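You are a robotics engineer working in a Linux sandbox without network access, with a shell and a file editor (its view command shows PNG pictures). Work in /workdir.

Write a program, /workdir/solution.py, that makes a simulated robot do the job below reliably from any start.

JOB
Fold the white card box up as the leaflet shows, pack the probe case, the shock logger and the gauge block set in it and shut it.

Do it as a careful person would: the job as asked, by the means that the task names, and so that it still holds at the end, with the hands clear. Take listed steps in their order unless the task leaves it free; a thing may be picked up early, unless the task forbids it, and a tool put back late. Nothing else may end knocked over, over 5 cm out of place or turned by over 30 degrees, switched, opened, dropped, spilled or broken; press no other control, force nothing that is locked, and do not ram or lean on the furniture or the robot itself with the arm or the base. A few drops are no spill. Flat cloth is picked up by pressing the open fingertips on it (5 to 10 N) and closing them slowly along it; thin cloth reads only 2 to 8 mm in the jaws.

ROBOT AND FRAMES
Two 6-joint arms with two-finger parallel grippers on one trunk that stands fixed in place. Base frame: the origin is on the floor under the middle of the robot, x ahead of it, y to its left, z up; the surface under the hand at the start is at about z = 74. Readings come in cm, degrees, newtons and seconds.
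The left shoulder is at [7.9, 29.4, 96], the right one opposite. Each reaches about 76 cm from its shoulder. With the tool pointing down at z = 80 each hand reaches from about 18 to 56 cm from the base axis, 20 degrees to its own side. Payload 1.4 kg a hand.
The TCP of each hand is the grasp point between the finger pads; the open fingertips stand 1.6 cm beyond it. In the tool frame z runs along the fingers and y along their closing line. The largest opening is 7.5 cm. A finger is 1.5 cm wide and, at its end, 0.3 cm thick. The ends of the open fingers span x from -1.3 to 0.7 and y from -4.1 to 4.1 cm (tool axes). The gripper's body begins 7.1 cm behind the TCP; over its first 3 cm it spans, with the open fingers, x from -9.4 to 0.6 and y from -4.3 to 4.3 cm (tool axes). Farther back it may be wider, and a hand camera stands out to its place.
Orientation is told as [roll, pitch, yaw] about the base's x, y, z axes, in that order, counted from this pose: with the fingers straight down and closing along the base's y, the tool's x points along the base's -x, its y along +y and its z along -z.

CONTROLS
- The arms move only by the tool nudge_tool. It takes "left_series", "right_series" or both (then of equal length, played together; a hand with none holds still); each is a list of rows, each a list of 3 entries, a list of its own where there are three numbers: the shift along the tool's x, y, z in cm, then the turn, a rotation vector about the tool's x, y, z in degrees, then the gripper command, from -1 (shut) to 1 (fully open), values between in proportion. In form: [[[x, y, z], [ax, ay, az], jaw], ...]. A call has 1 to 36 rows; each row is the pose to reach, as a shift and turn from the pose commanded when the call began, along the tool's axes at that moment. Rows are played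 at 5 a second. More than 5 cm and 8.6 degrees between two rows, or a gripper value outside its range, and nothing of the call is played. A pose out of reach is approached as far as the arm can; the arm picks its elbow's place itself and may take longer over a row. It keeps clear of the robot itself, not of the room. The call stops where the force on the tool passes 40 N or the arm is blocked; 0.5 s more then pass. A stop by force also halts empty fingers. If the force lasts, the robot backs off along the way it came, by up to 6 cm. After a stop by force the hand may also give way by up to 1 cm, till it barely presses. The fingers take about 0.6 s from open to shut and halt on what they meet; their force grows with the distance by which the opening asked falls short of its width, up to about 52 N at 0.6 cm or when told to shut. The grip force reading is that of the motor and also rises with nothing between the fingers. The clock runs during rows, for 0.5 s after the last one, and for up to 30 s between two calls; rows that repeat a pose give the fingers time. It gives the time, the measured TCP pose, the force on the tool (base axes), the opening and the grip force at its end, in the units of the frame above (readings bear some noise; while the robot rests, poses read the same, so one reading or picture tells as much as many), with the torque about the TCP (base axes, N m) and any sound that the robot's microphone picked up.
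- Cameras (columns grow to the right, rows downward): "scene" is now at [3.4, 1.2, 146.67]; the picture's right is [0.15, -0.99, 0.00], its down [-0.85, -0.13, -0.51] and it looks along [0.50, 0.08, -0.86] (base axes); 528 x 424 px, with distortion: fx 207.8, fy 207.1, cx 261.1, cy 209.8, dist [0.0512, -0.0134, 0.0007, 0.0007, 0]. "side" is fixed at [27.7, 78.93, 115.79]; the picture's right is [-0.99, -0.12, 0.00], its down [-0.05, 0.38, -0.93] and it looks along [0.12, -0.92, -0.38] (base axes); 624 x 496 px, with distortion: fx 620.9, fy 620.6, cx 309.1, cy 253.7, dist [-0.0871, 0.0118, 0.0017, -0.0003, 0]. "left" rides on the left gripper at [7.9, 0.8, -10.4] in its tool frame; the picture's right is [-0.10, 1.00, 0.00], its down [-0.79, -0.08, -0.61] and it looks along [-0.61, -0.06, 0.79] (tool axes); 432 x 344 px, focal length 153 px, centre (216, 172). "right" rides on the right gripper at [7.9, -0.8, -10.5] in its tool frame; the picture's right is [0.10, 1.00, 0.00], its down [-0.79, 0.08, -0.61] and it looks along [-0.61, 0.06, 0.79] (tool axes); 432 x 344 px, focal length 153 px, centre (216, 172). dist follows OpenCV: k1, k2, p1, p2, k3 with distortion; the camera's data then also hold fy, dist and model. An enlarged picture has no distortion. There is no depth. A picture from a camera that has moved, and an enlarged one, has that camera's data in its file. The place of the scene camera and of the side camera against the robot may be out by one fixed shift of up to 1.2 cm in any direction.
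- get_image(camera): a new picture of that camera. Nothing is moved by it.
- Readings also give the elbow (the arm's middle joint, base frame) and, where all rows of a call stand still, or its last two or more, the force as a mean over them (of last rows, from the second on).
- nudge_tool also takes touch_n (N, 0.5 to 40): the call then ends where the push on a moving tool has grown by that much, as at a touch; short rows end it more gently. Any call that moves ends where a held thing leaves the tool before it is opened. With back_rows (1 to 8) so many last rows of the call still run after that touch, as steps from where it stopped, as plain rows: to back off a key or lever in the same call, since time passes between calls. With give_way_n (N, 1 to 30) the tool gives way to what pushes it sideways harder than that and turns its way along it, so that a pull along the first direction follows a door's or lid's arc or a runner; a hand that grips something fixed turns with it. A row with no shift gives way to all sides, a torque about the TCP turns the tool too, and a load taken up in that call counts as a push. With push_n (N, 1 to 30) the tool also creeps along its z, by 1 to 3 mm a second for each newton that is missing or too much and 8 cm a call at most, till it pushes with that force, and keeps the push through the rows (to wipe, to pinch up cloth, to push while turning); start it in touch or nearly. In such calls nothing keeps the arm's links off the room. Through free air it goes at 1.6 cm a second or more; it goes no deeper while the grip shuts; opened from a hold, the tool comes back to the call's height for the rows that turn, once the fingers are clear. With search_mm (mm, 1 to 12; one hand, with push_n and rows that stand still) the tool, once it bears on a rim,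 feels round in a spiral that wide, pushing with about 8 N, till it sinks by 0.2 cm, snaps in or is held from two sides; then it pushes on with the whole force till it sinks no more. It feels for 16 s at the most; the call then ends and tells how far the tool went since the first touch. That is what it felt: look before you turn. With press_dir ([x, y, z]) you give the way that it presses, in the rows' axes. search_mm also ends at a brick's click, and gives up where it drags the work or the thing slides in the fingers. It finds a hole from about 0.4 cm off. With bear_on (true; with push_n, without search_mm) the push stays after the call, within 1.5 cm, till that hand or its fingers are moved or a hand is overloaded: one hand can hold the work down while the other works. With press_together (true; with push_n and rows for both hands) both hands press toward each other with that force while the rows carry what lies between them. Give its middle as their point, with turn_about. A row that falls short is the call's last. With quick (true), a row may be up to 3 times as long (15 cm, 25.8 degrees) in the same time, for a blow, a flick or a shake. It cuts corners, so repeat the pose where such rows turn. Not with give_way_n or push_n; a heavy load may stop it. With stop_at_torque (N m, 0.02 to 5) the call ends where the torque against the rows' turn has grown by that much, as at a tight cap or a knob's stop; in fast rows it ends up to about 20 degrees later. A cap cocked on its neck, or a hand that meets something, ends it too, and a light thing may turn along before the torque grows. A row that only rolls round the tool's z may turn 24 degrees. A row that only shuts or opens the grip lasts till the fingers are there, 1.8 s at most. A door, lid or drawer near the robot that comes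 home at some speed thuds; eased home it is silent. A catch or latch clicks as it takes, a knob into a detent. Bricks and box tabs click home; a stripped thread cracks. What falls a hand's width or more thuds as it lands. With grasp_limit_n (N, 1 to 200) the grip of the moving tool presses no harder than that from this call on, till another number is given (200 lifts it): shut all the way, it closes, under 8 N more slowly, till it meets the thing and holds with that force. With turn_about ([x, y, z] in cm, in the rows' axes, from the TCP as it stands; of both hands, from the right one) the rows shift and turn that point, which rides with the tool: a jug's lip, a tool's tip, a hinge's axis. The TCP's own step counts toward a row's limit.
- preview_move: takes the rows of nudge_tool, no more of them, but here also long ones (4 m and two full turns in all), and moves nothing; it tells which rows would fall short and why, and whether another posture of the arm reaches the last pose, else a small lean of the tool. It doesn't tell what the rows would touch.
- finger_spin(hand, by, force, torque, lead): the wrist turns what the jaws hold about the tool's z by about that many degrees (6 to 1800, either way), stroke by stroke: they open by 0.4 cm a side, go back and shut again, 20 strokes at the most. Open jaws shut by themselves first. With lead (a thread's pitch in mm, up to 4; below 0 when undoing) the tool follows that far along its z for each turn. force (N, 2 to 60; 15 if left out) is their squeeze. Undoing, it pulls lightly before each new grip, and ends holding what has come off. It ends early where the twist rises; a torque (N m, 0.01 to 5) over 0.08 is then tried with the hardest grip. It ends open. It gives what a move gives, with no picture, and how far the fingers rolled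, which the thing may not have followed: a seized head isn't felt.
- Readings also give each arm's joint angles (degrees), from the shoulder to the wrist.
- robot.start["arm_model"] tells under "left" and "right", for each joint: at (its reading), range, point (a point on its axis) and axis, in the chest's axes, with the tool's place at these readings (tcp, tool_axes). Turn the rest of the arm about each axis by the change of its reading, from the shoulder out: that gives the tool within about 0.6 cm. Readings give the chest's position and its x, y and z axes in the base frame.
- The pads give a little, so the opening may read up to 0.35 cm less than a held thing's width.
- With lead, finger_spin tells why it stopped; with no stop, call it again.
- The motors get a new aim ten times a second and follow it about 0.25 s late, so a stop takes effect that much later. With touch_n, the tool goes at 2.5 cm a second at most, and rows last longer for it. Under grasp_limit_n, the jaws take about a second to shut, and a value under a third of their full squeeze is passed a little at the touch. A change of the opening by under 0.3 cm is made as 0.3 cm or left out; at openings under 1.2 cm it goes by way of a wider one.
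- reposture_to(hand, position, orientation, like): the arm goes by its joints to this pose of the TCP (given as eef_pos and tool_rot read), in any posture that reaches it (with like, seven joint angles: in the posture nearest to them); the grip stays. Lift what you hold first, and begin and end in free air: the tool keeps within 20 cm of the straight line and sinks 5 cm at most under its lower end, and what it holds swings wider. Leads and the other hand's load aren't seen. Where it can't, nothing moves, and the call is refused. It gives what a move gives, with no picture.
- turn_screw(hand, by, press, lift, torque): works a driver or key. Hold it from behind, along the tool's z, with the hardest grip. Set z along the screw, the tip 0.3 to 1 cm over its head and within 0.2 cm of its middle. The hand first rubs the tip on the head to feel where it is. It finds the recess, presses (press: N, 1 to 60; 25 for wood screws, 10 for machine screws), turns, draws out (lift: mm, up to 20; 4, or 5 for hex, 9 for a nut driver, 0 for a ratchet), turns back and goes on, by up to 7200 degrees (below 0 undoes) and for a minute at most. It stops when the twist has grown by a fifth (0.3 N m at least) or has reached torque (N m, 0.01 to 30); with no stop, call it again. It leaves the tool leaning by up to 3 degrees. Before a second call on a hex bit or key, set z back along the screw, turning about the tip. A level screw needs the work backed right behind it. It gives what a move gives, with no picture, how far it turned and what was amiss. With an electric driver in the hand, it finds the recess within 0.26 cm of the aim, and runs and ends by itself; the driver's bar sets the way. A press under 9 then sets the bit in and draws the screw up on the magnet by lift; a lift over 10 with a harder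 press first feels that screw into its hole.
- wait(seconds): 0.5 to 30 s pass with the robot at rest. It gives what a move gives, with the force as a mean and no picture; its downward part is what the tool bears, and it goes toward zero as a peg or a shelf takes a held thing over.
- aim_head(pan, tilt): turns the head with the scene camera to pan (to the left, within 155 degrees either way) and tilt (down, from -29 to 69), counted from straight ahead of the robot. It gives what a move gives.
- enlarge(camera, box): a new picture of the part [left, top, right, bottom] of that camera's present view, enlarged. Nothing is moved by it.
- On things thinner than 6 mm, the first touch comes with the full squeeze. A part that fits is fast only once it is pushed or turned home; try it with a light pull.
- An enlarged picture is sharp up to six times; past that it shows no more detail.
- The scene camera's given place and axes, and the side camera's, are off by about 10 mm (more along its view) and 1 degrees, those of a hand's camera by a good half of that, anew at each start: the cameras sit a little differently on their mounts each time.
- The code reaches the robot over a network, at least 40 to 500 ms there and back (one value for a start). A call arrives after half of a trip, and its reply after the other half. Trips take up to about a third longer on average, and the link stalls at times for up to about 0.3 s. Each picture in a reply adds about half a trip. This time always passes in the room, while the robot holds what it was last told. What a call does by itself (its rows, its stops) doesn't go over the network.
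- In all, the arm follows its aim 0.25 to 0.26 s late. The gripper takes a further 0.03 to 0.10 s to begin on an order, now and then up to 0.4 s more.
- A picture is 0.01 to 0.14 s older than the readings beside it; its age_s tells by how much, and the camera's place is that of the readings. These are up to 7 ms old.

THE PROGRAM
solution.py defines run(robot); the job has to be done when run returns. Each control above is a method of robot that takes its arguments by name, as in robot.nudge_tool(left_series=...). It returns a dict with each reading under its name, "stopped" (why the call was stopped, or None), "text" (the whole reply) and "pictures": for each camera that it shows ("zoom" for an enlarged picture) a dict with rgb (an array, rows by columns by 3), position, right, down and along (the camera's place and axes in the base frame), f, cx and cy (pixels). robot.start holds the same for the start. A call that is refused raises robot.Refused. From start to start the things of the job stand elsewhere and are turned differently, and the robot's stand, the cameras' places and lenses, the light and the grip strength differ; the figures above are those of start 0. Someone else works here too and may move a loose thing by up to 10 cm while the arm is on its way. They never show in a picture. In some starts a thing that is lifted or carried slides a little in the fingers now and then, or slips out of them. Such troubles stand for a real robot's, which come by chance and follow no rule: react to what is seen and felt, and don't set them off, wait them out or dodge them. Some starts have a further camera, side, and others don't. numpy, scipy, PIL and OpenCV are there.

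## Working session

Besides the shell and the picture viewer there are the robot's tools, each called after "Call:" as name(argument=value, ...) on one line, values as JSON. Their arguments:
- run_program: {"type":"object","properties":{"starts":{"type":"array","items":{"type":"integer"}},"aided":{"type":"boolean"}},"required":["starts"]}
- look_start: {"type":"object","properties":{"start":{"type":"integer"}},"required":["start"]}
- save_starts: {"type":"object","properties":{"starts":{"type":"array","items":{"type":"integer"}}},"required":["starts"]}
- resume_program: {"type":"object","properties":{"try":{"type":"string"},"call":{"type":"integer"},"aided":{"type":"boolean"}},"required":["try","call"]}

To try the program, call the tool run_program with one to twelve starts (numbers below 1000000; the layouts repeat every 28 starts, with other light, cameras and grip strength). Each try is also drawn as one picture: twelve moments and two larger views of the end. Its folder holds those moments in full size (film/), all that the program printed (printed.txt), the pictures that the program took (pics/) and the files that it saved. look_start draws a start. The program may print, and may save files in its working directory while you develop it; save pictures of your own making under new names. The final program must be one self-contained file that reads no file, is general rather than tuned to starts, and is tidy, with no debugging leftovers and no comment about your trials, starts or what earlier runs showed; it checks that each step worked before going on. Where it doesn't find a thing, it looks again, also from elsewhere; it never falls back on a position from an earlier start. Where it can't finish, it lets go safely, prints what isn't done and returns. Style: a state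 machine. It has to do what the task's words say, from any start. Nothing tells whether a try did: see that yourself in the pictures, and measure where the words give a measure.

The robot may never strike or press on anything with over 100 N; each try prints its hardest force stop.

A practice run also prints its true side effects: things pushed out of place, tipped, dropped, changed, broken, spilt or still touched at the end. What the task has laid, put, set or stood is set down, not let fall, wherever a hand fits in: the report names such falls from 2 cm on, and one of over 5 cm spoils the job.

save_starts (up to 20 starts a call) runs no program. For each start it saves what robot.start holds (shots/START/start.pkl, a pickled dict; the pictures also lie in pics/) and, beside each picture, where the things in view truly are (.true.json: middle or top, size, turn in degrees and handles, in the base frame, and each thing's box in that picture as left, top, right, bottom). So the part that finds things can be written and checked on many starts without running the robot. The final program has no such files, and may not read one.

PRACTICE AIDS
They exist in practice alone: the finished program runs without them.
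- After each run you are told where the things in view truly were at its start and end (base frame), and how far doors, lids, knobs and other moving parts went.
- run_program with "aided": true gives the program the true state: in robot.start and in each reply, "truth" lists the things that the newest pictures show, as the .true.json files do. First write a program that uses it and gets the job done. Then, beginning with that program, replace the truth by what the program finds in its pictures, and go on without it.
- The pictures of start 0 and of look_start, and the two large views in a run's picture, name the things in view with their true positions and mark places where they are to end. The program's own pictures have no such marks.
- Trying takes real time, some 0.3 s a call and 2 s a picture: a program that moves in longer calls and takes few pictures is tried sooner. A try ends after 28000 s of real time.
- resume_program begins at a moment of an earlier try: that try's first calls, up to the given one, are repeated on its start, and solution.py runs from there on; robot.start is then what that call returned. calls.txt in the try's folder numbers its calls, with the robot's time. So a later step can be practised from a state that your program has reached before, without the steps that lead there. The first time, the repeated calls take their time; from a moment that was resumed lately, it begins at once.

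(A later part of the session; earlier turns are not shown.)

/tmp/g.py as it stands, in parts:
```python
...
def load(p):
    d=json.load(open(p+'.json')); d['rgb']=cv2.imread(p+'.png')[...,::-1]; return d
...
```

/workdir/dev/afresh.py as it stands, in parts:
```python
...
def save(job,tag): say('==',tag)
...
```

View /tmp/b.png

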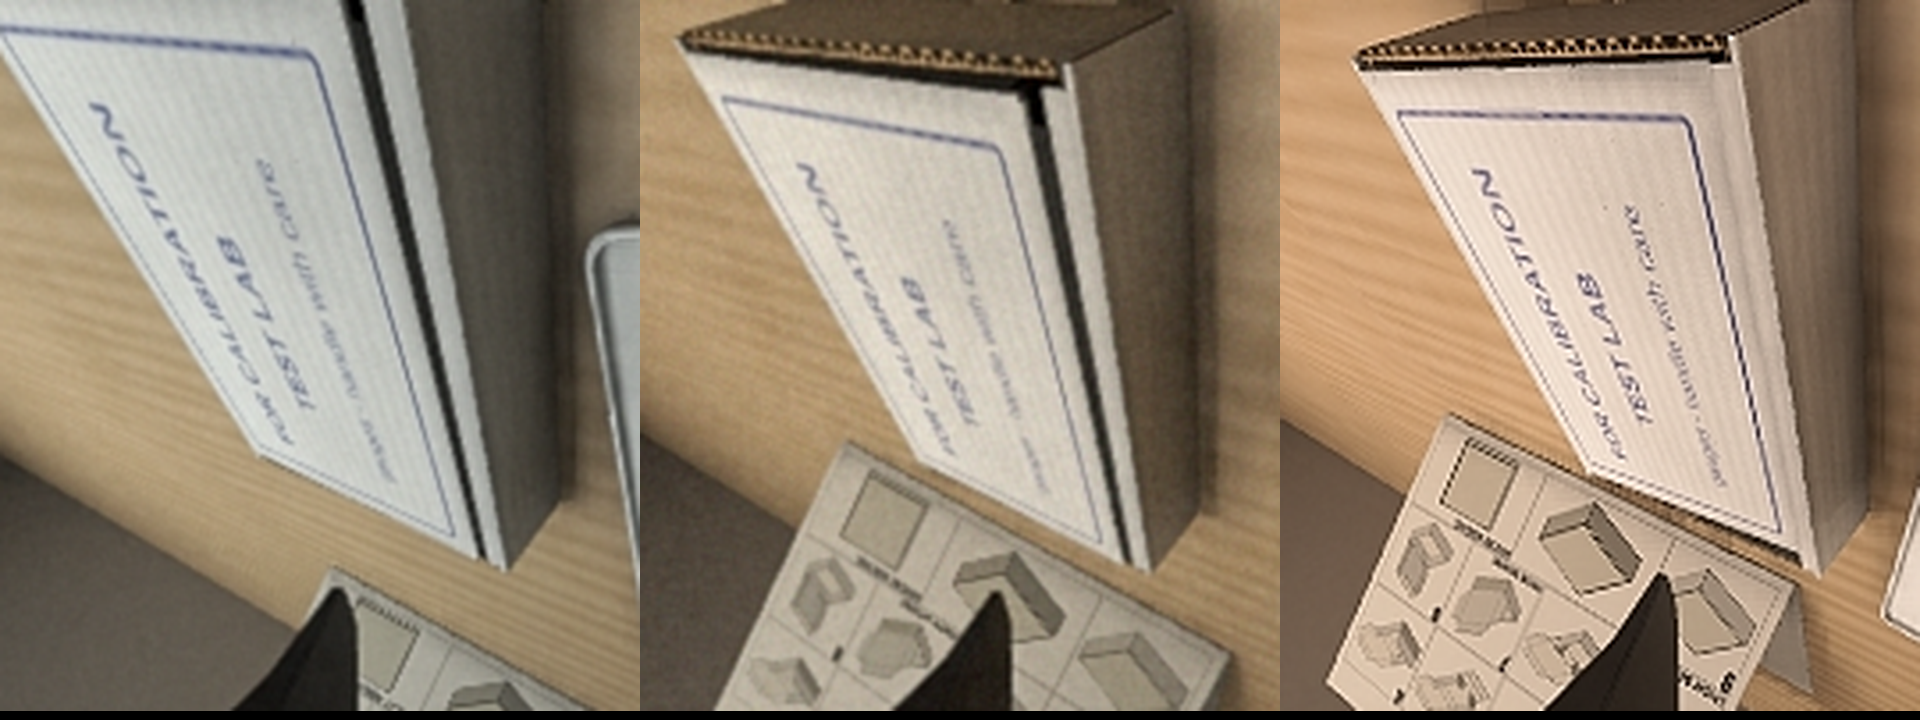

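```bash
cd /workdir; tail -25 runs/115_start155/calls.txt | cut -c1-220
```

```text
517 1095.3 s get_image
518 1095.6 s get_image
519 1098.8 s nudge_tool
520 1100.5 s nudge_tool
521 1102.5 s nudge_tool
522 1106.7 s nudge_tool
523 1106.7 s get_image
524 1109.8 s wait
525 1109.9 s get_image
526 1115.3 s nudge_tool
527 1120.1 s nudge_tool
528 1122.4 s nudge_tool
529 1124.5 s nudge_tool
530 1128.3 s nudge_tool
531 1130.5 s nudge_tool
532 1133.9 s nudge_tool
533 1136.4 s wait
534 1139.2 s nudge_tool
535 1143.2 s nudge_tool
536 1148.7 s wait
537 1150.1 s nudge_tool
538 1150.1 s get_image
539 1151.2 s wait
540 1151.3 s get_image
541 1155.6 s nudge_tool
```

View /workdir/runs/115_start155/film.png

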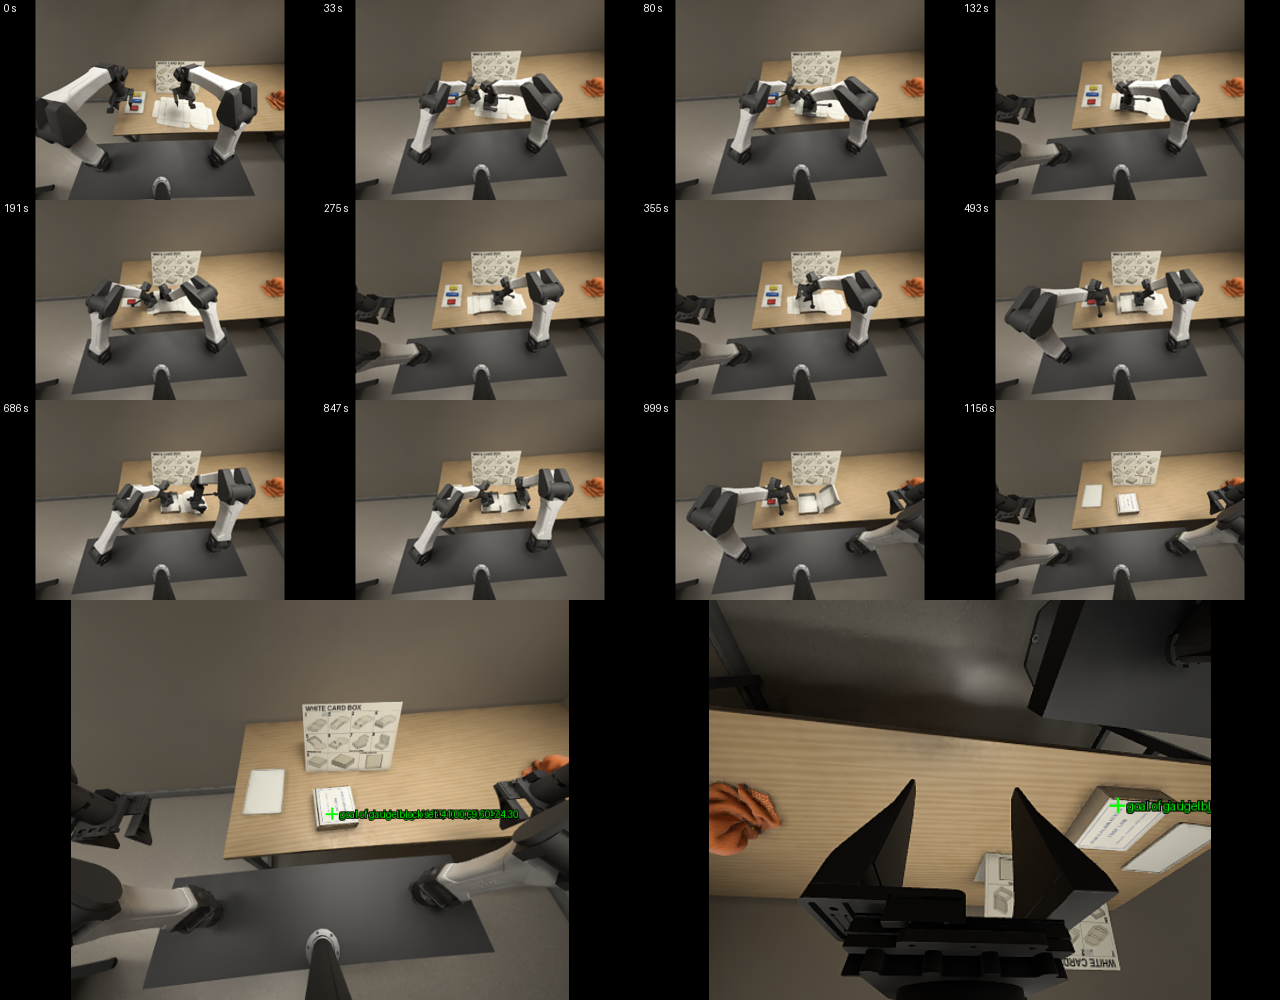

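```bash
cd /workdir && grep -n "^class \|^def \|    def " solution.py | sed -n 1,220p | cut -c1-110 | paste - - | column -t -s$'\t' | cut -c1-200 | tail -75; grep -n "def press_lid" -A62 solution.py
```

```text
1646:def press_lid(rig, force):
1647-    """Press the lid home, easing off once to free a flap that has caught, and go back the way that it would open."""
1648-    push_lid(rig, ((90, 90, 3), (90, 85, 0), (90, 80, 0), (90, 80, 0), (90, 90, 3), (90, 90, force)))
1649-    rig.wait(2)
1650-    push_lid(rig, ((90, 75, 0), (90, 50, 0), (80, 20, 0)), 2.0)
1651-    rig.disturb(0.5, 2)
1652-
1653-
1654-# ---------------------------------------------------------------- the goods
1655-
1656-GRASP_HEIGHT = 0.75  # of the fingertips over the bottom of the goods
1657-SKIM_HEIGHT = 5.2  # of the fingertips over the table, when carrying one of the goods over the others
1658-CARRY_HEIGHT = 8.7  # the same when crossing the front wall, or when the wrist turns far and swings its load
1659-FINGER_ROOM = 2.2  # least gap beside one of the goods for a finger to go into
1660-BERTHS = {"probe case": (-1.0, -5.1), "shock logger": (0.0, -0.1), "gauge block set": (0.0, 5.3)}
1661-
1662-
1663-def over_goods(place, lean, tilt):
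1664-    """Pose that grasps goods at a place (x, y, azimuth), leaning along them and tilted across them."""
1665-    turn = rot(heading(place[2]), tilt) @ rot(heading(place[2] + 90), lean)
1666-    return aim(vec(place[0], place[1], TABLE + 0.4 + GRASP_HEIGHT), turn @ -UP, turn @ heading(place[2]))
1667-
1668-
1669-def top_of(name, place):
1670-    """Points all over the top of one of the goods."""
1671-    length, width, height = GOODS[name]
1672-    points = list(itertools.product(np.linspace(-0.5, 0.5, 11) * length, np.linspace(-0.5, 0.5, 7) * width, [height]))
1673-    return apply(planar(place[0], place[1], TABLE + CARD, place[2]), points)
1674-
1675-
1676-def choose_grasp(rig, name, place, obstacles):
1677-    """The left arm's most upright grasp that is clear of everything: pose (box frame), opening and lean."""
1678-    options = []
1679-    for opening in GOODS[name][1] + vec(2.6, 1.4):
1680-        hulls = [ConvexHull(hull).equations for hull in hand_hulls(opening) + WRIST_HULLS]
1681-        for flip, lean, tilt in itertools.product((0, 180), (30, 38, 22), range(-35, 36, 5)):
1682-            pose = over_goods(place + (0, 0, flip), lean, tilt)
1683-            points = np.vstack([hand_points(raised(pose, lift), opening) for lift in (0, 6)])
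1684-            local = apply(inverse(pose), obstacles)
1685-            rooms = (stand_clearance(points).min(), tall_clearance(rig.plan, points).min() - 0.5,
1686-                     min((local @ hull[:, :3].T + hull[:, 3]).max(axis=1).min() for hull in hulls) - 0.3)
1687-            cost = (abs(tilt) + 0.3 * abs(lean - 30) + 4 * (sind(place[2] + flip) < -0.3) - 5 * opening
1688-                    - 40 * np.minimum(rooms, 0).sum())
1689-            options.append((cost, pose, opening, lean))
1690-    ranked = sorted(options, key=lambda option: option[0])
1691-    reached = (option[1:] for option in ranked if rig.reaches("left", [option[1], raised(option[1], 7)], 2))
1692-    for pose, opening, lean in itertools.islice(reached, 20):
1693-        if rig.allows({"left": rig.journey("left", pose, opening, 8)}):
1694-            return inverse(rig.box()) @ pose, opening, lean
1695-    raise Trouble("the %s lies out of reach" % name)
1696-
1697-
1698-def spot_goods(rig, names):
1699-    """The places of those of these goods that the left hand's camera sees."""
1700-    view = rig.picture("left")
1701-    for piece, corners in zip(PIECES, slab_corners(rig.estimate.angles())):
1702-        if piece.panel in FRONT:
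1703-            view.hide(view.camera, apply(rig.box(), corners))
1704-    places = {name: sight_goods(view, view.camera, name) for name in names}
1705-    return {name: place for name, place in places.items() if place is not None}
1706-
1707-
1708-def obstacles_to(rig, name, places):bash: column: command not found
```

```bash
cd /workdir && for s in 148 155 154; do echo $s; ls runs/115_start$s/pics | sort -n | grep png | tail -7 | tr '\n' ' '; echo; done; cat runs/115_start155/pics/594_left.json; echo; sed -n 1,60p dev/vtest.py
```

```text
148
633_left.png 642_left.png 647_left.png 648_left.png 654_left.png 669_left.png 671_left.png 
155
565_left.png 570_left.png 571_left.png 576_left.png 579_left.png 592_left.png 594_left.png 
154
656_left.png 665_left.png 669_left.png 670_left.png 676_left.png 691_left.png 693_left.png 
{"position": [28.24, 8.5, 92.07], "right": [0.0865, 0.8367, -0.5408], "down": [0.5043, 0.4315, 0.748], "along": [0.8592, -0.3374, -0.3846], "f": 152.6, "cx": 216.0, "cy": 172.0, "age_s": 0.024}
import sys,json,pickle,glob,time
for f in ('a_geom','b_blank','c_vision'): exec(open('/workdir/src/%s.py'%f).read())
np.set_printoptions(precision=2,suppress=True,linewidth=200)
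def loadpic(f):
    d=json.load(open(f+'.json')); d['rgb']=cv2.imread(f+'.png')[...,::-1]; return d
def free_view(pic):
    v=View(pic); v.source='scene'
    def locate(e):
        c=rigid(Rotation.from_rotvec(e[3:],degrees=True).as_matrix()@v.reported[:3,:3],v.reported[:3,3]+e[:3])
        return c,np.array([np.r_[a,0,0,0] for a in np.eye(3)]+[twist(c[:3,3],a)*np.pi/180 for a in np.eye(3)])
    v.locate=locate; return v
def overlay(v,edges,k=2):
    im=cv2.resize(np.clip(v.rgb[...,::-1]*(0.6+0.4*v.usable[...,None]),0,255).astype(np.uint8),None,fx=k,fy=k,interpolation=cv2.INTER_CUBIC)
    if len(edges.names):
      for p,a in zip(edges.pixels,edges.agreement()):
        cv2.circle(im,tuple(np.round(((p+0.5)*k-0.5)*8).astype(int)),10,(0,200,0) if a>0.35 else (0,0,255),-1,cv2.LINE_AA,3)
    return im
```

```bash
cd /workdir && sed -n 1595,1646p solution.py; grep -n "def shut\|def check_lid\|def lid_\|press_lid(\|AJAR\|SHUT" solution.py; sed -n '/def close_lid\|def shut_lid/,/^def run/p' solution.py | head -120
```

```text
def shoehorn(lean, depth):
    """Stop at which the fingers straddle the front wall, the inner one lying on its top as a ramp."""
    opening = (1.1 + sind(lean)) / cosd(lean) + 0.3
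    tip = vec(7.2, 5.25) - depth * vec(sind(lean), cosd(lean))
    return across_front(tip, lean, 20, vec(0, -opening / 2, 1.6), 0.5), opening


def watch_lid(rig, shapes=None):
    """Find out in which shape the lid has come to rest, and give the merit of that. A shut box hides its goods."""
    rig.travel("left", across_front((14, 11.5), 35, 20, along=0.5), OPEN)
    return rig.tell("left", LID, shapes or (AJAR if seen_in_box(rig, "shock logger")[1].sum() > 0.3 else SHUT))


def lid_swing(rig):
    """How far the lid has come from lying flat; 180 degrees when it is shut."""
    return rig.angle("back") + rig.angle("lid")


def against_lid(rig, back, lid, force):
    """Stop at which the right fingers push on the lid's outer face."""
    spot, way = on_lid(rig, back, lid, 11)
    return behind(spot - vec(0, 1.5, 0), np.interp(lid, (0, 90), (55, 35))), 0, force * way


def push_lid(rig, path, step=0.7):
    rig.doubt(*LID)
    rig.move("right", [against_lid(rig, *point) for point in path], step)


def lead_flap_in(rig):
    """Push the lid over with the right hand while a left finger leads its flap inside the front wall."""
    if lid_swing(rig) < 75:
        get_behind_lid(rig)
    else:
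        rig.travel("right", against_lid(rig, 55, 0, 0)[0], 0, 24)
    rig.travel("left", shoehorn(45, -6)[0], 5.5)
    rig.look("left")
    rig.move("left", [(shoehorn(45, 1.0)[0], 5.5)] + [shoehorn(45, 1.0)] * 3, 1.0)
    if apply(rig.local("left"), TIP)[2] > 5.5:
        raise Trouble("the fingers are not astride the front wall")
    push_lid(rig, ((55, 0, 1), (70, 4, 1), (90, 10, 1), (90, 30, 1), (90, 45, 1), (90, 55, 1), (90, 63, 1)), 1.5)
    rig.move("left", [shoehorn(lean, 1.0) for lean in (35, 25)], 1.0)
    push_lid(rig, ((90, 68, 2), (90, 73, 3), (90, 78, 3), (90, 81, 3), (90, 82, 4)))
    path = np.vstack([np.linspace(a, b, 5)[1:] for a, b in zip(FOLLOW, FOLLOW[1:])])
    rig.move_both({"left": [shoehorn(lean, depth) for lean, depth, _ in path],
                   "right": [against_lid(rig, 90, lid, 4) for lid in path[:, 2]]})
    rig.move("left", [shoehorn(45, -6)], 0.7)


def press_lid(rig, force):
1541:SHUT = ((88, 93, 88), (88, 75, 95))
1542:AJAR = ((85, 53, 62), (52, 52, 58), (44, 20, 65))
1607:    return rig.tell("left", LID, shapes or (AJAR if seen_in_box(rig, "shock logger")[1].sum() > 0.3 else SHUT))
1610:def lid_swing(rig):
1646:def press_lid(rig, force):
2065:        shapes = [{**rig.estimate.angles(), **dict(zip(LID, shape))} for shape in ((), *(SHUT + AJAR) * rig.doubts("lid"))]
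2289:    def shut(self):
2299:        press_lid(rig, 4 + 2 * self.failures)
```

```bash
cd /workdir && cat > /tmp/lid.py <<'E'
import cv2,sys,numpy as np
from PIL import Image
fs=["runs/115_start148/pics/669_left.png","runs/115_start155/pics/592_left.png","runs/115_start154/pics/691_left.png"]
W=Image.new("RGB",(3*640,720))
for i,f in enumerate(fs):
    im=Image.open(f).resize((640,510),Image.LANCZOS)
    W.paste(im,(i*640,0))
W.crop((0,0,1920,510)).save("/tmp/c.png")
E
python3 /tmp/lid.py
```

```text
(no output)
```

View /tmp/c.png

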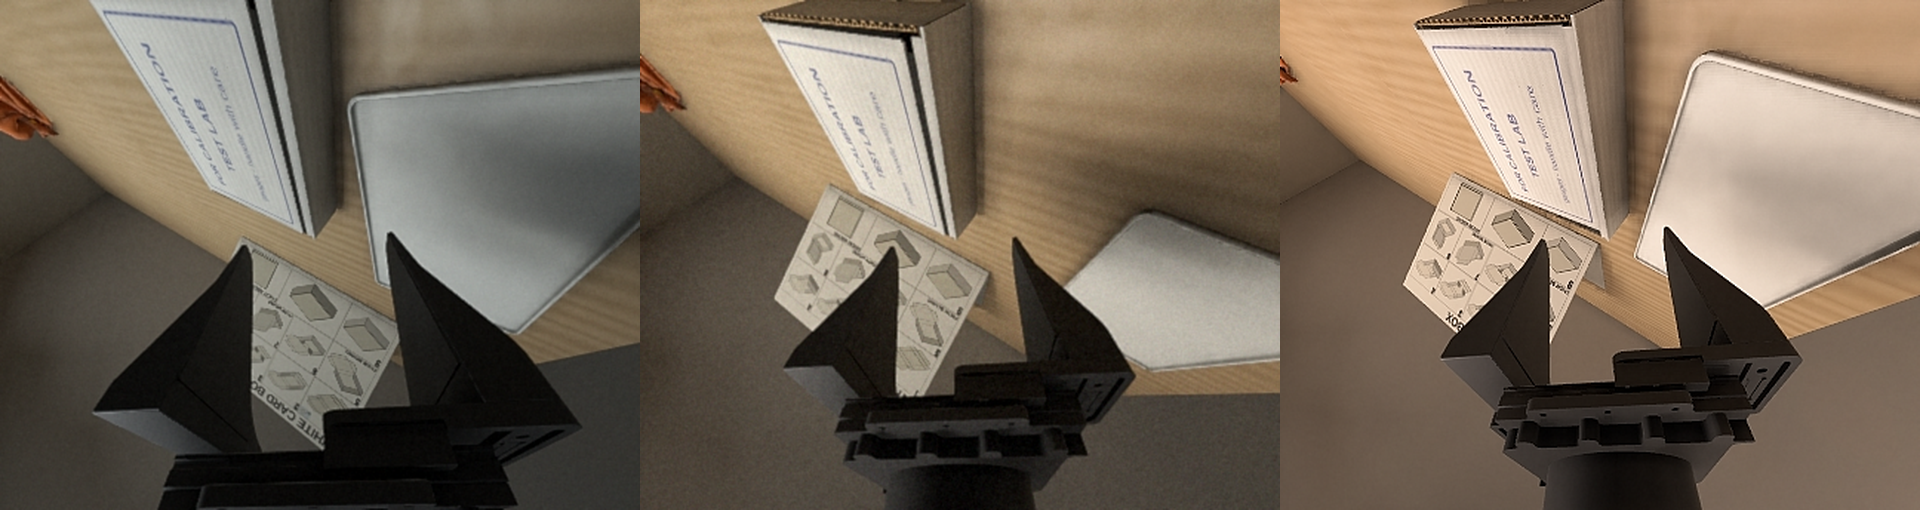

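```bash
cd /workdir && sed -n 2285,2310p solution.py; grep -n "def tell" -A48 solution.py; grep -n "^PIECES" -B32 -A6 solution.py | cut -c1-150
```

```text
            raise Trouble("the %s is not in its place" % name)
        self.packed.append(name)
        return self.pack if len(self.packed) < len(BERTHS) else self.shut

    def shut(self):
        rig = self.rig
        if rig.doubts("lid"):
            watch_lid(rig)
        if lid_swing(rig) < 155:
            if self.failures:
                self.place_for("lid", 50)
            lead_flap_in(rig)
        else:
            rig.travel("right", against_lid(rig, 90, 60, 0)[0], 0, 14)
        press_lid(rig, 4 + 2 * self.failures)
        rig.park("right")
        rig.wait(5)
        share = watch_lid(rig)
        if share < 0.7 or lid_swing(rig) < 177:
            rig.doubt(*LID)
            raise Trouble("the lid is not seen to be shut")
        return None


def run(robot):
    Job(robot).run()
1002:    def tell(self, hand, names, shapes):
1003-        """Take up that one of several rough sets of crease angles which a new picture bears out, and give its merit."""
1004-        self.wait(0.5)
1005-        view, fits = self.fresh_view(hand), []
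1006-        for shape in shapes:
1007-            estimate = copy.deepcopy(self.estimate)
1008-            for name, angle in zip(names, shape):
1009-                estimate.expect(name, angle, 7)
1010-            fits.append(estimate.updated(view, {}))
1011-        share, estimate = max(fits, key=lambda fit: fit[0] + 0.1 * (fit is fits[0]))
1012-        if share <= self.FOUND:
1013-            raise Trouble("the box is not where it was")
1014-        self.estimate = estimate
1015-        return share
1016-
1017-    def doubt(self, *names):
1018-        self.estimate.doubtful.update(names)
1019-
1020-    def doubts(self, name):
1021-        return name in self.estimate.doubtful
1022-
1023-    def disturb(self, shift, turn):
1024-        """The box may have slid by about so much, and what stands of it may have given a little."""
1025-        self.estimate.slack = np.hypot(self.estimate.slack, [shift, shift, turn])
1026-        self.estimate.loosen([i for name, i in Estimate.ANGLE.items() if abs(self.angle(name)) > 5], 1.5)
1027-
1028-    # -- moving
1029-
1030-    def order(self, hand, pose, force=None, point=TIP):
1031-        """The pose to command for a true pose (base frame) at which `point` pushes with `force`.
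1032-
1033-        At the end of its reach the hand leans a little."""
1034-        arm, tip = self.arms[hand], apply(pose, TIP)
1035-        for lean in (0, 4, -4, 8, -8, 14, -14):
1036-            q, miss = arm.chain.posture(turn_about(tip, np.cross(UP, arm.chain.points[0] - tip), lean) @ pose, arm.q)
1037-            if miss < 0.5:
1038-                break
1039-        else:
1040-            raise Trouble("the %s hand cannot reach %s" % (hand, tip.round()))
1041-        pose, points, axes = arm.chain.forward(q)
1042-        if force is not None:
1043-            q = q + GIVE * (np.cross(axes, apply(pose, point) - points) @ force) / 100
1044-        return arm.chain.forward(np.clip(q - self.error(hand), *arm.chain.limits.T))[0]
1045-
1046-    def arguments(self, rows):
1047-        """Rows of (commanded pose, opening) as the robot takes them."""
1048-        def row(step, opening):
1049-            return [step[:3, 3].tolist(), rotvec(step[:3, :3]).tolist(), float(np.clip(2 * opening / OPEN - 1, -1, 1))]
1050-
240-def riders(name):
241-    return [n for n in HINGES if name in lineage(n)]
242-
243-
244-def panel_poses(angles):
245-    """Where each panel of the flat blank has gone in the box frame, for these crease angles."""
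246-    poses = {"floor": np.eye(4)}
247-    for name in HINGES:
248-        poses[name] = poses[PANELS[name][0]] @ turn_about(*crease(name), angles[name])
249-    return poses
250-
251-
252-class Piece:
253-    """A convex slab of a panel, as half spaces; its cut faces are dark, its creases white."""
254-
255-    def __init__(self, panel, outline):
256-        corners = np.array(outline, float)
257-        following = np.roll(corners, -1, axis=0)
258-        if np.sum(corners[:, 0] * following[:, 1] - corners[:, 1] * following[:, 0]) < 0:
259-            corners = corners[::-1]
260-            following = np.roll(corners, -1, axis=0)
261-        self.panel, self.corners, self.following = panel, corners, following
262-        along = following - corners
263-        outward = np.c_[along[:, 1], -along[:, 0]] / np.linalg.norm(along, axis=1)[:, None]
264-        self.normals = np.vstack([np.c_[outward, np.zeros(len(corners))], UP, -UP])
265-        self.offsets = np.r_[np.sum(outward * corners, axis=1), CARD, 0.0]
266-        joints = [n for n in HINGES if panel in (n, PANELS[n][0])]
267-        folded = [any(np.abs((np.array([a, b]) - PANELS[n][1]) @ PANELS[n][2]).max() < 0.02 for n in joints)
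268-                  for a, b in zip(corners, following)]
269-        self.white = np.r_[folded, True, True].astype(bool)
270-
271-
272:PIECES = [Piece(name, outline) for name, (_, _, _, outlines) in PANELS.items() for outline in outlines]
273-SLOT_PIECES = [Piece("floor", outline) for outline in SLOTS]
274-
275-
276-def edge_samples(spacing):
277-    """Points along all outlines on the flat blank: panel, point, direction of the edge."""
278-    names, points, ways = [], [], []
```

```bash
cd /workdir && python3 - <<'E'
import cv2,numpy as np
out=[]
for f in ["runs/115_start148/pics/671_left.png","runs/115_start155/pics/594_left.png"]:
    im=cv2.imread(f)[0:180,70:250]
    k=5
    im=cv2.resize(im,None,fx=k,fy=k,interpolation=cv2.INTER_CUBIC)
    for x in range(80,250,10):
        cv2.line(im,(int((x-70+.5)*k),0),(int((x-70+.5)*k),8),(0,0,255),1); cv2.putText(im,str(x),(int((x-70)*k)-12,20),0,0.35,(0,0,255))
    for y in range(10,180,10):
        cv2.line(im,(0,int((y+.5)*k)),(8,int((y+.5)*k)),(0,0,255),1); cv2.putText(im,str(y),(10,int((y+.5)*k)+4),0,0.35,(0,0,255))
    out.append(im)
cv2.imwrite('/tmp/d.png',np.hstack(out))
E
```

```text
(no output)
```

View /tmp/d.png

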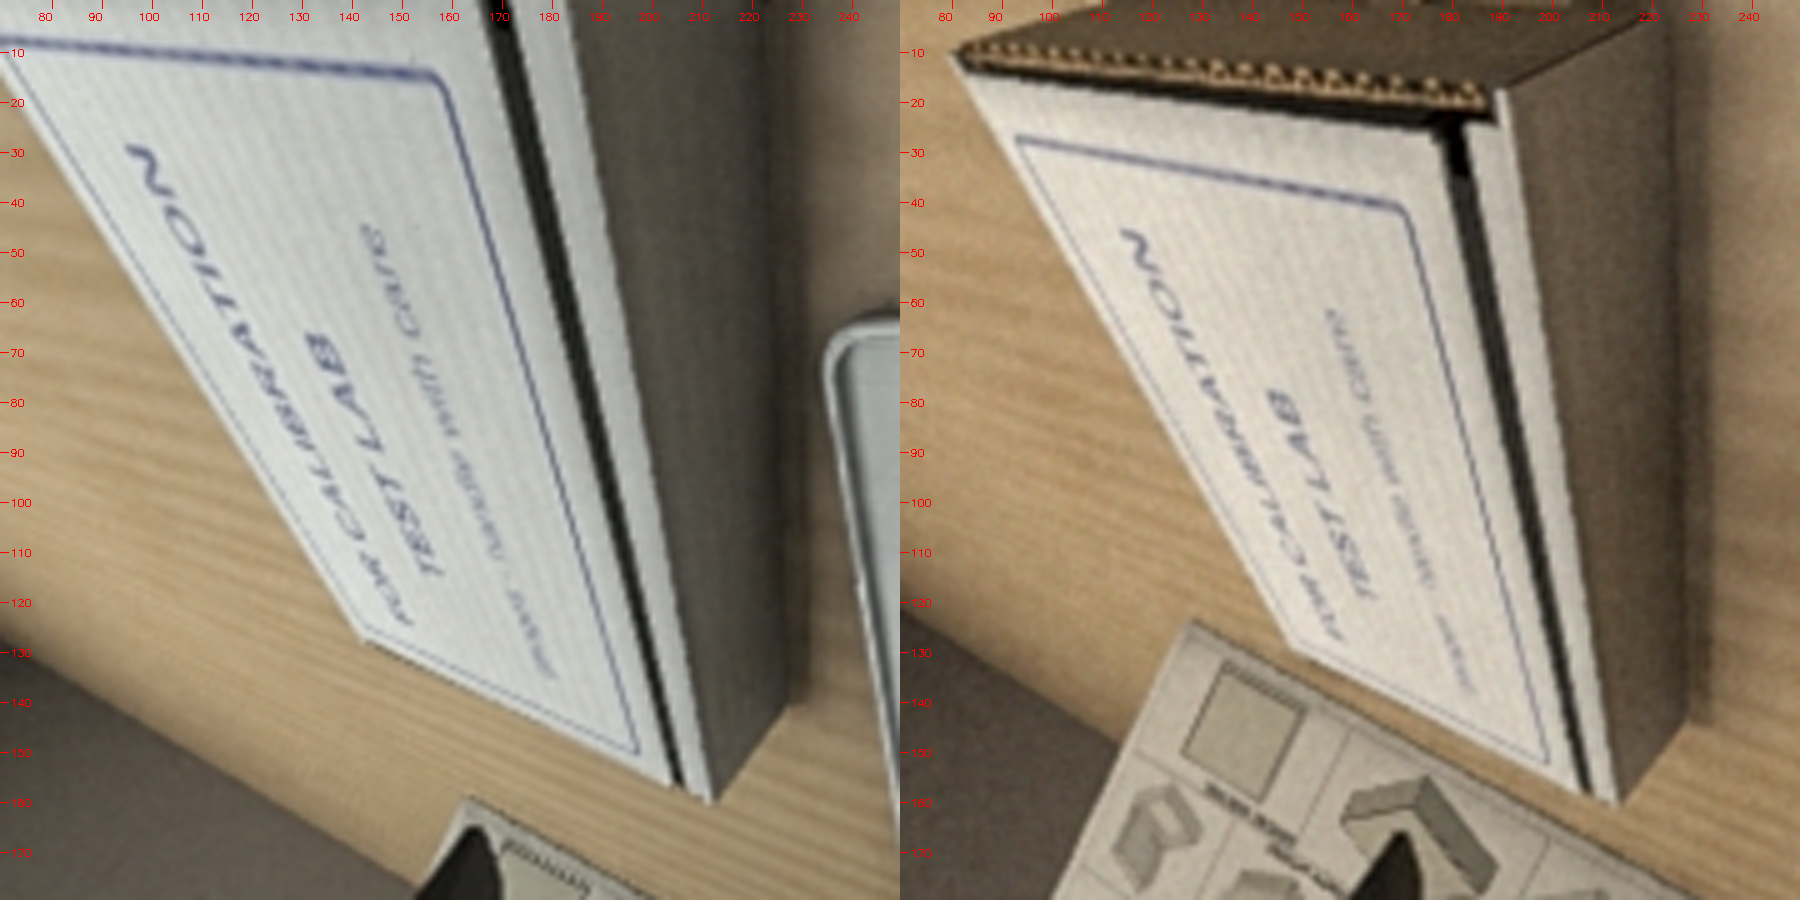

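```bash
cd /workdir && python3 - <<'E'
import cv2,json,numpy as np
d=json.load(open('runs/115_start155/pics/594_left.json'))
K=np.array([[d['f'],0,d['cx']],[0,d['f'],d['cy']],[0,0,1]])
obj=np.array([(8.31,9.2,5.2),(8.31,9.2,0),(8.31,-9.2,5.2),(8.31,-9.2,0),(-8.45,9.2,5.2)],float)
img=np.array([(191,17.5),(223,0),(213,160.5),(227,144),(80,10.5)],float)
best=None
for flip in (1,-1):
    o=obj*[1,flip,1]
    ok,r,t=cv2.solvePnP(o,img,K,None,flags=cv2.SOLVEPNP_SQPNP); r,t=cv2.solvePnPRefineLM(o,img,K,None,r,t)
    e=np.abs(cv2.projectPoints(o,r,t,K,None)[0][:,0]-img).max()
    if best is None or e<best[0]: best=(e,r,t,flip)
e,r,t,flip=best; R=cv2.Rodrigues(r)[0]; c=(-R.T@t)[:,0]; print('fit px',round(e,1),'camera',c.round(1))
def at_x(px,X):
    ray=R.T@np.linalg.inv(K)@np.r_[px,1]; return c+ray*(X-c[0])/ray[0]
for a,b in (((180,40),(184.7,40)),((193,100),(196.7,100))):
    print('strip',(at_x(a,7.2)[2]-at_x(b,7.2)[2]).round(2),'cm high')
E
cmp solution.py dev/final_115.py && python3 -m py_compile solution.py && echo ok; grep -n "open(\|DBG" solution.py | head
```

```text
fit px 1.6 camera [19.3 12.1 18.2]
strip 0.59 cm high
strip 0.63 cm high
ok
```

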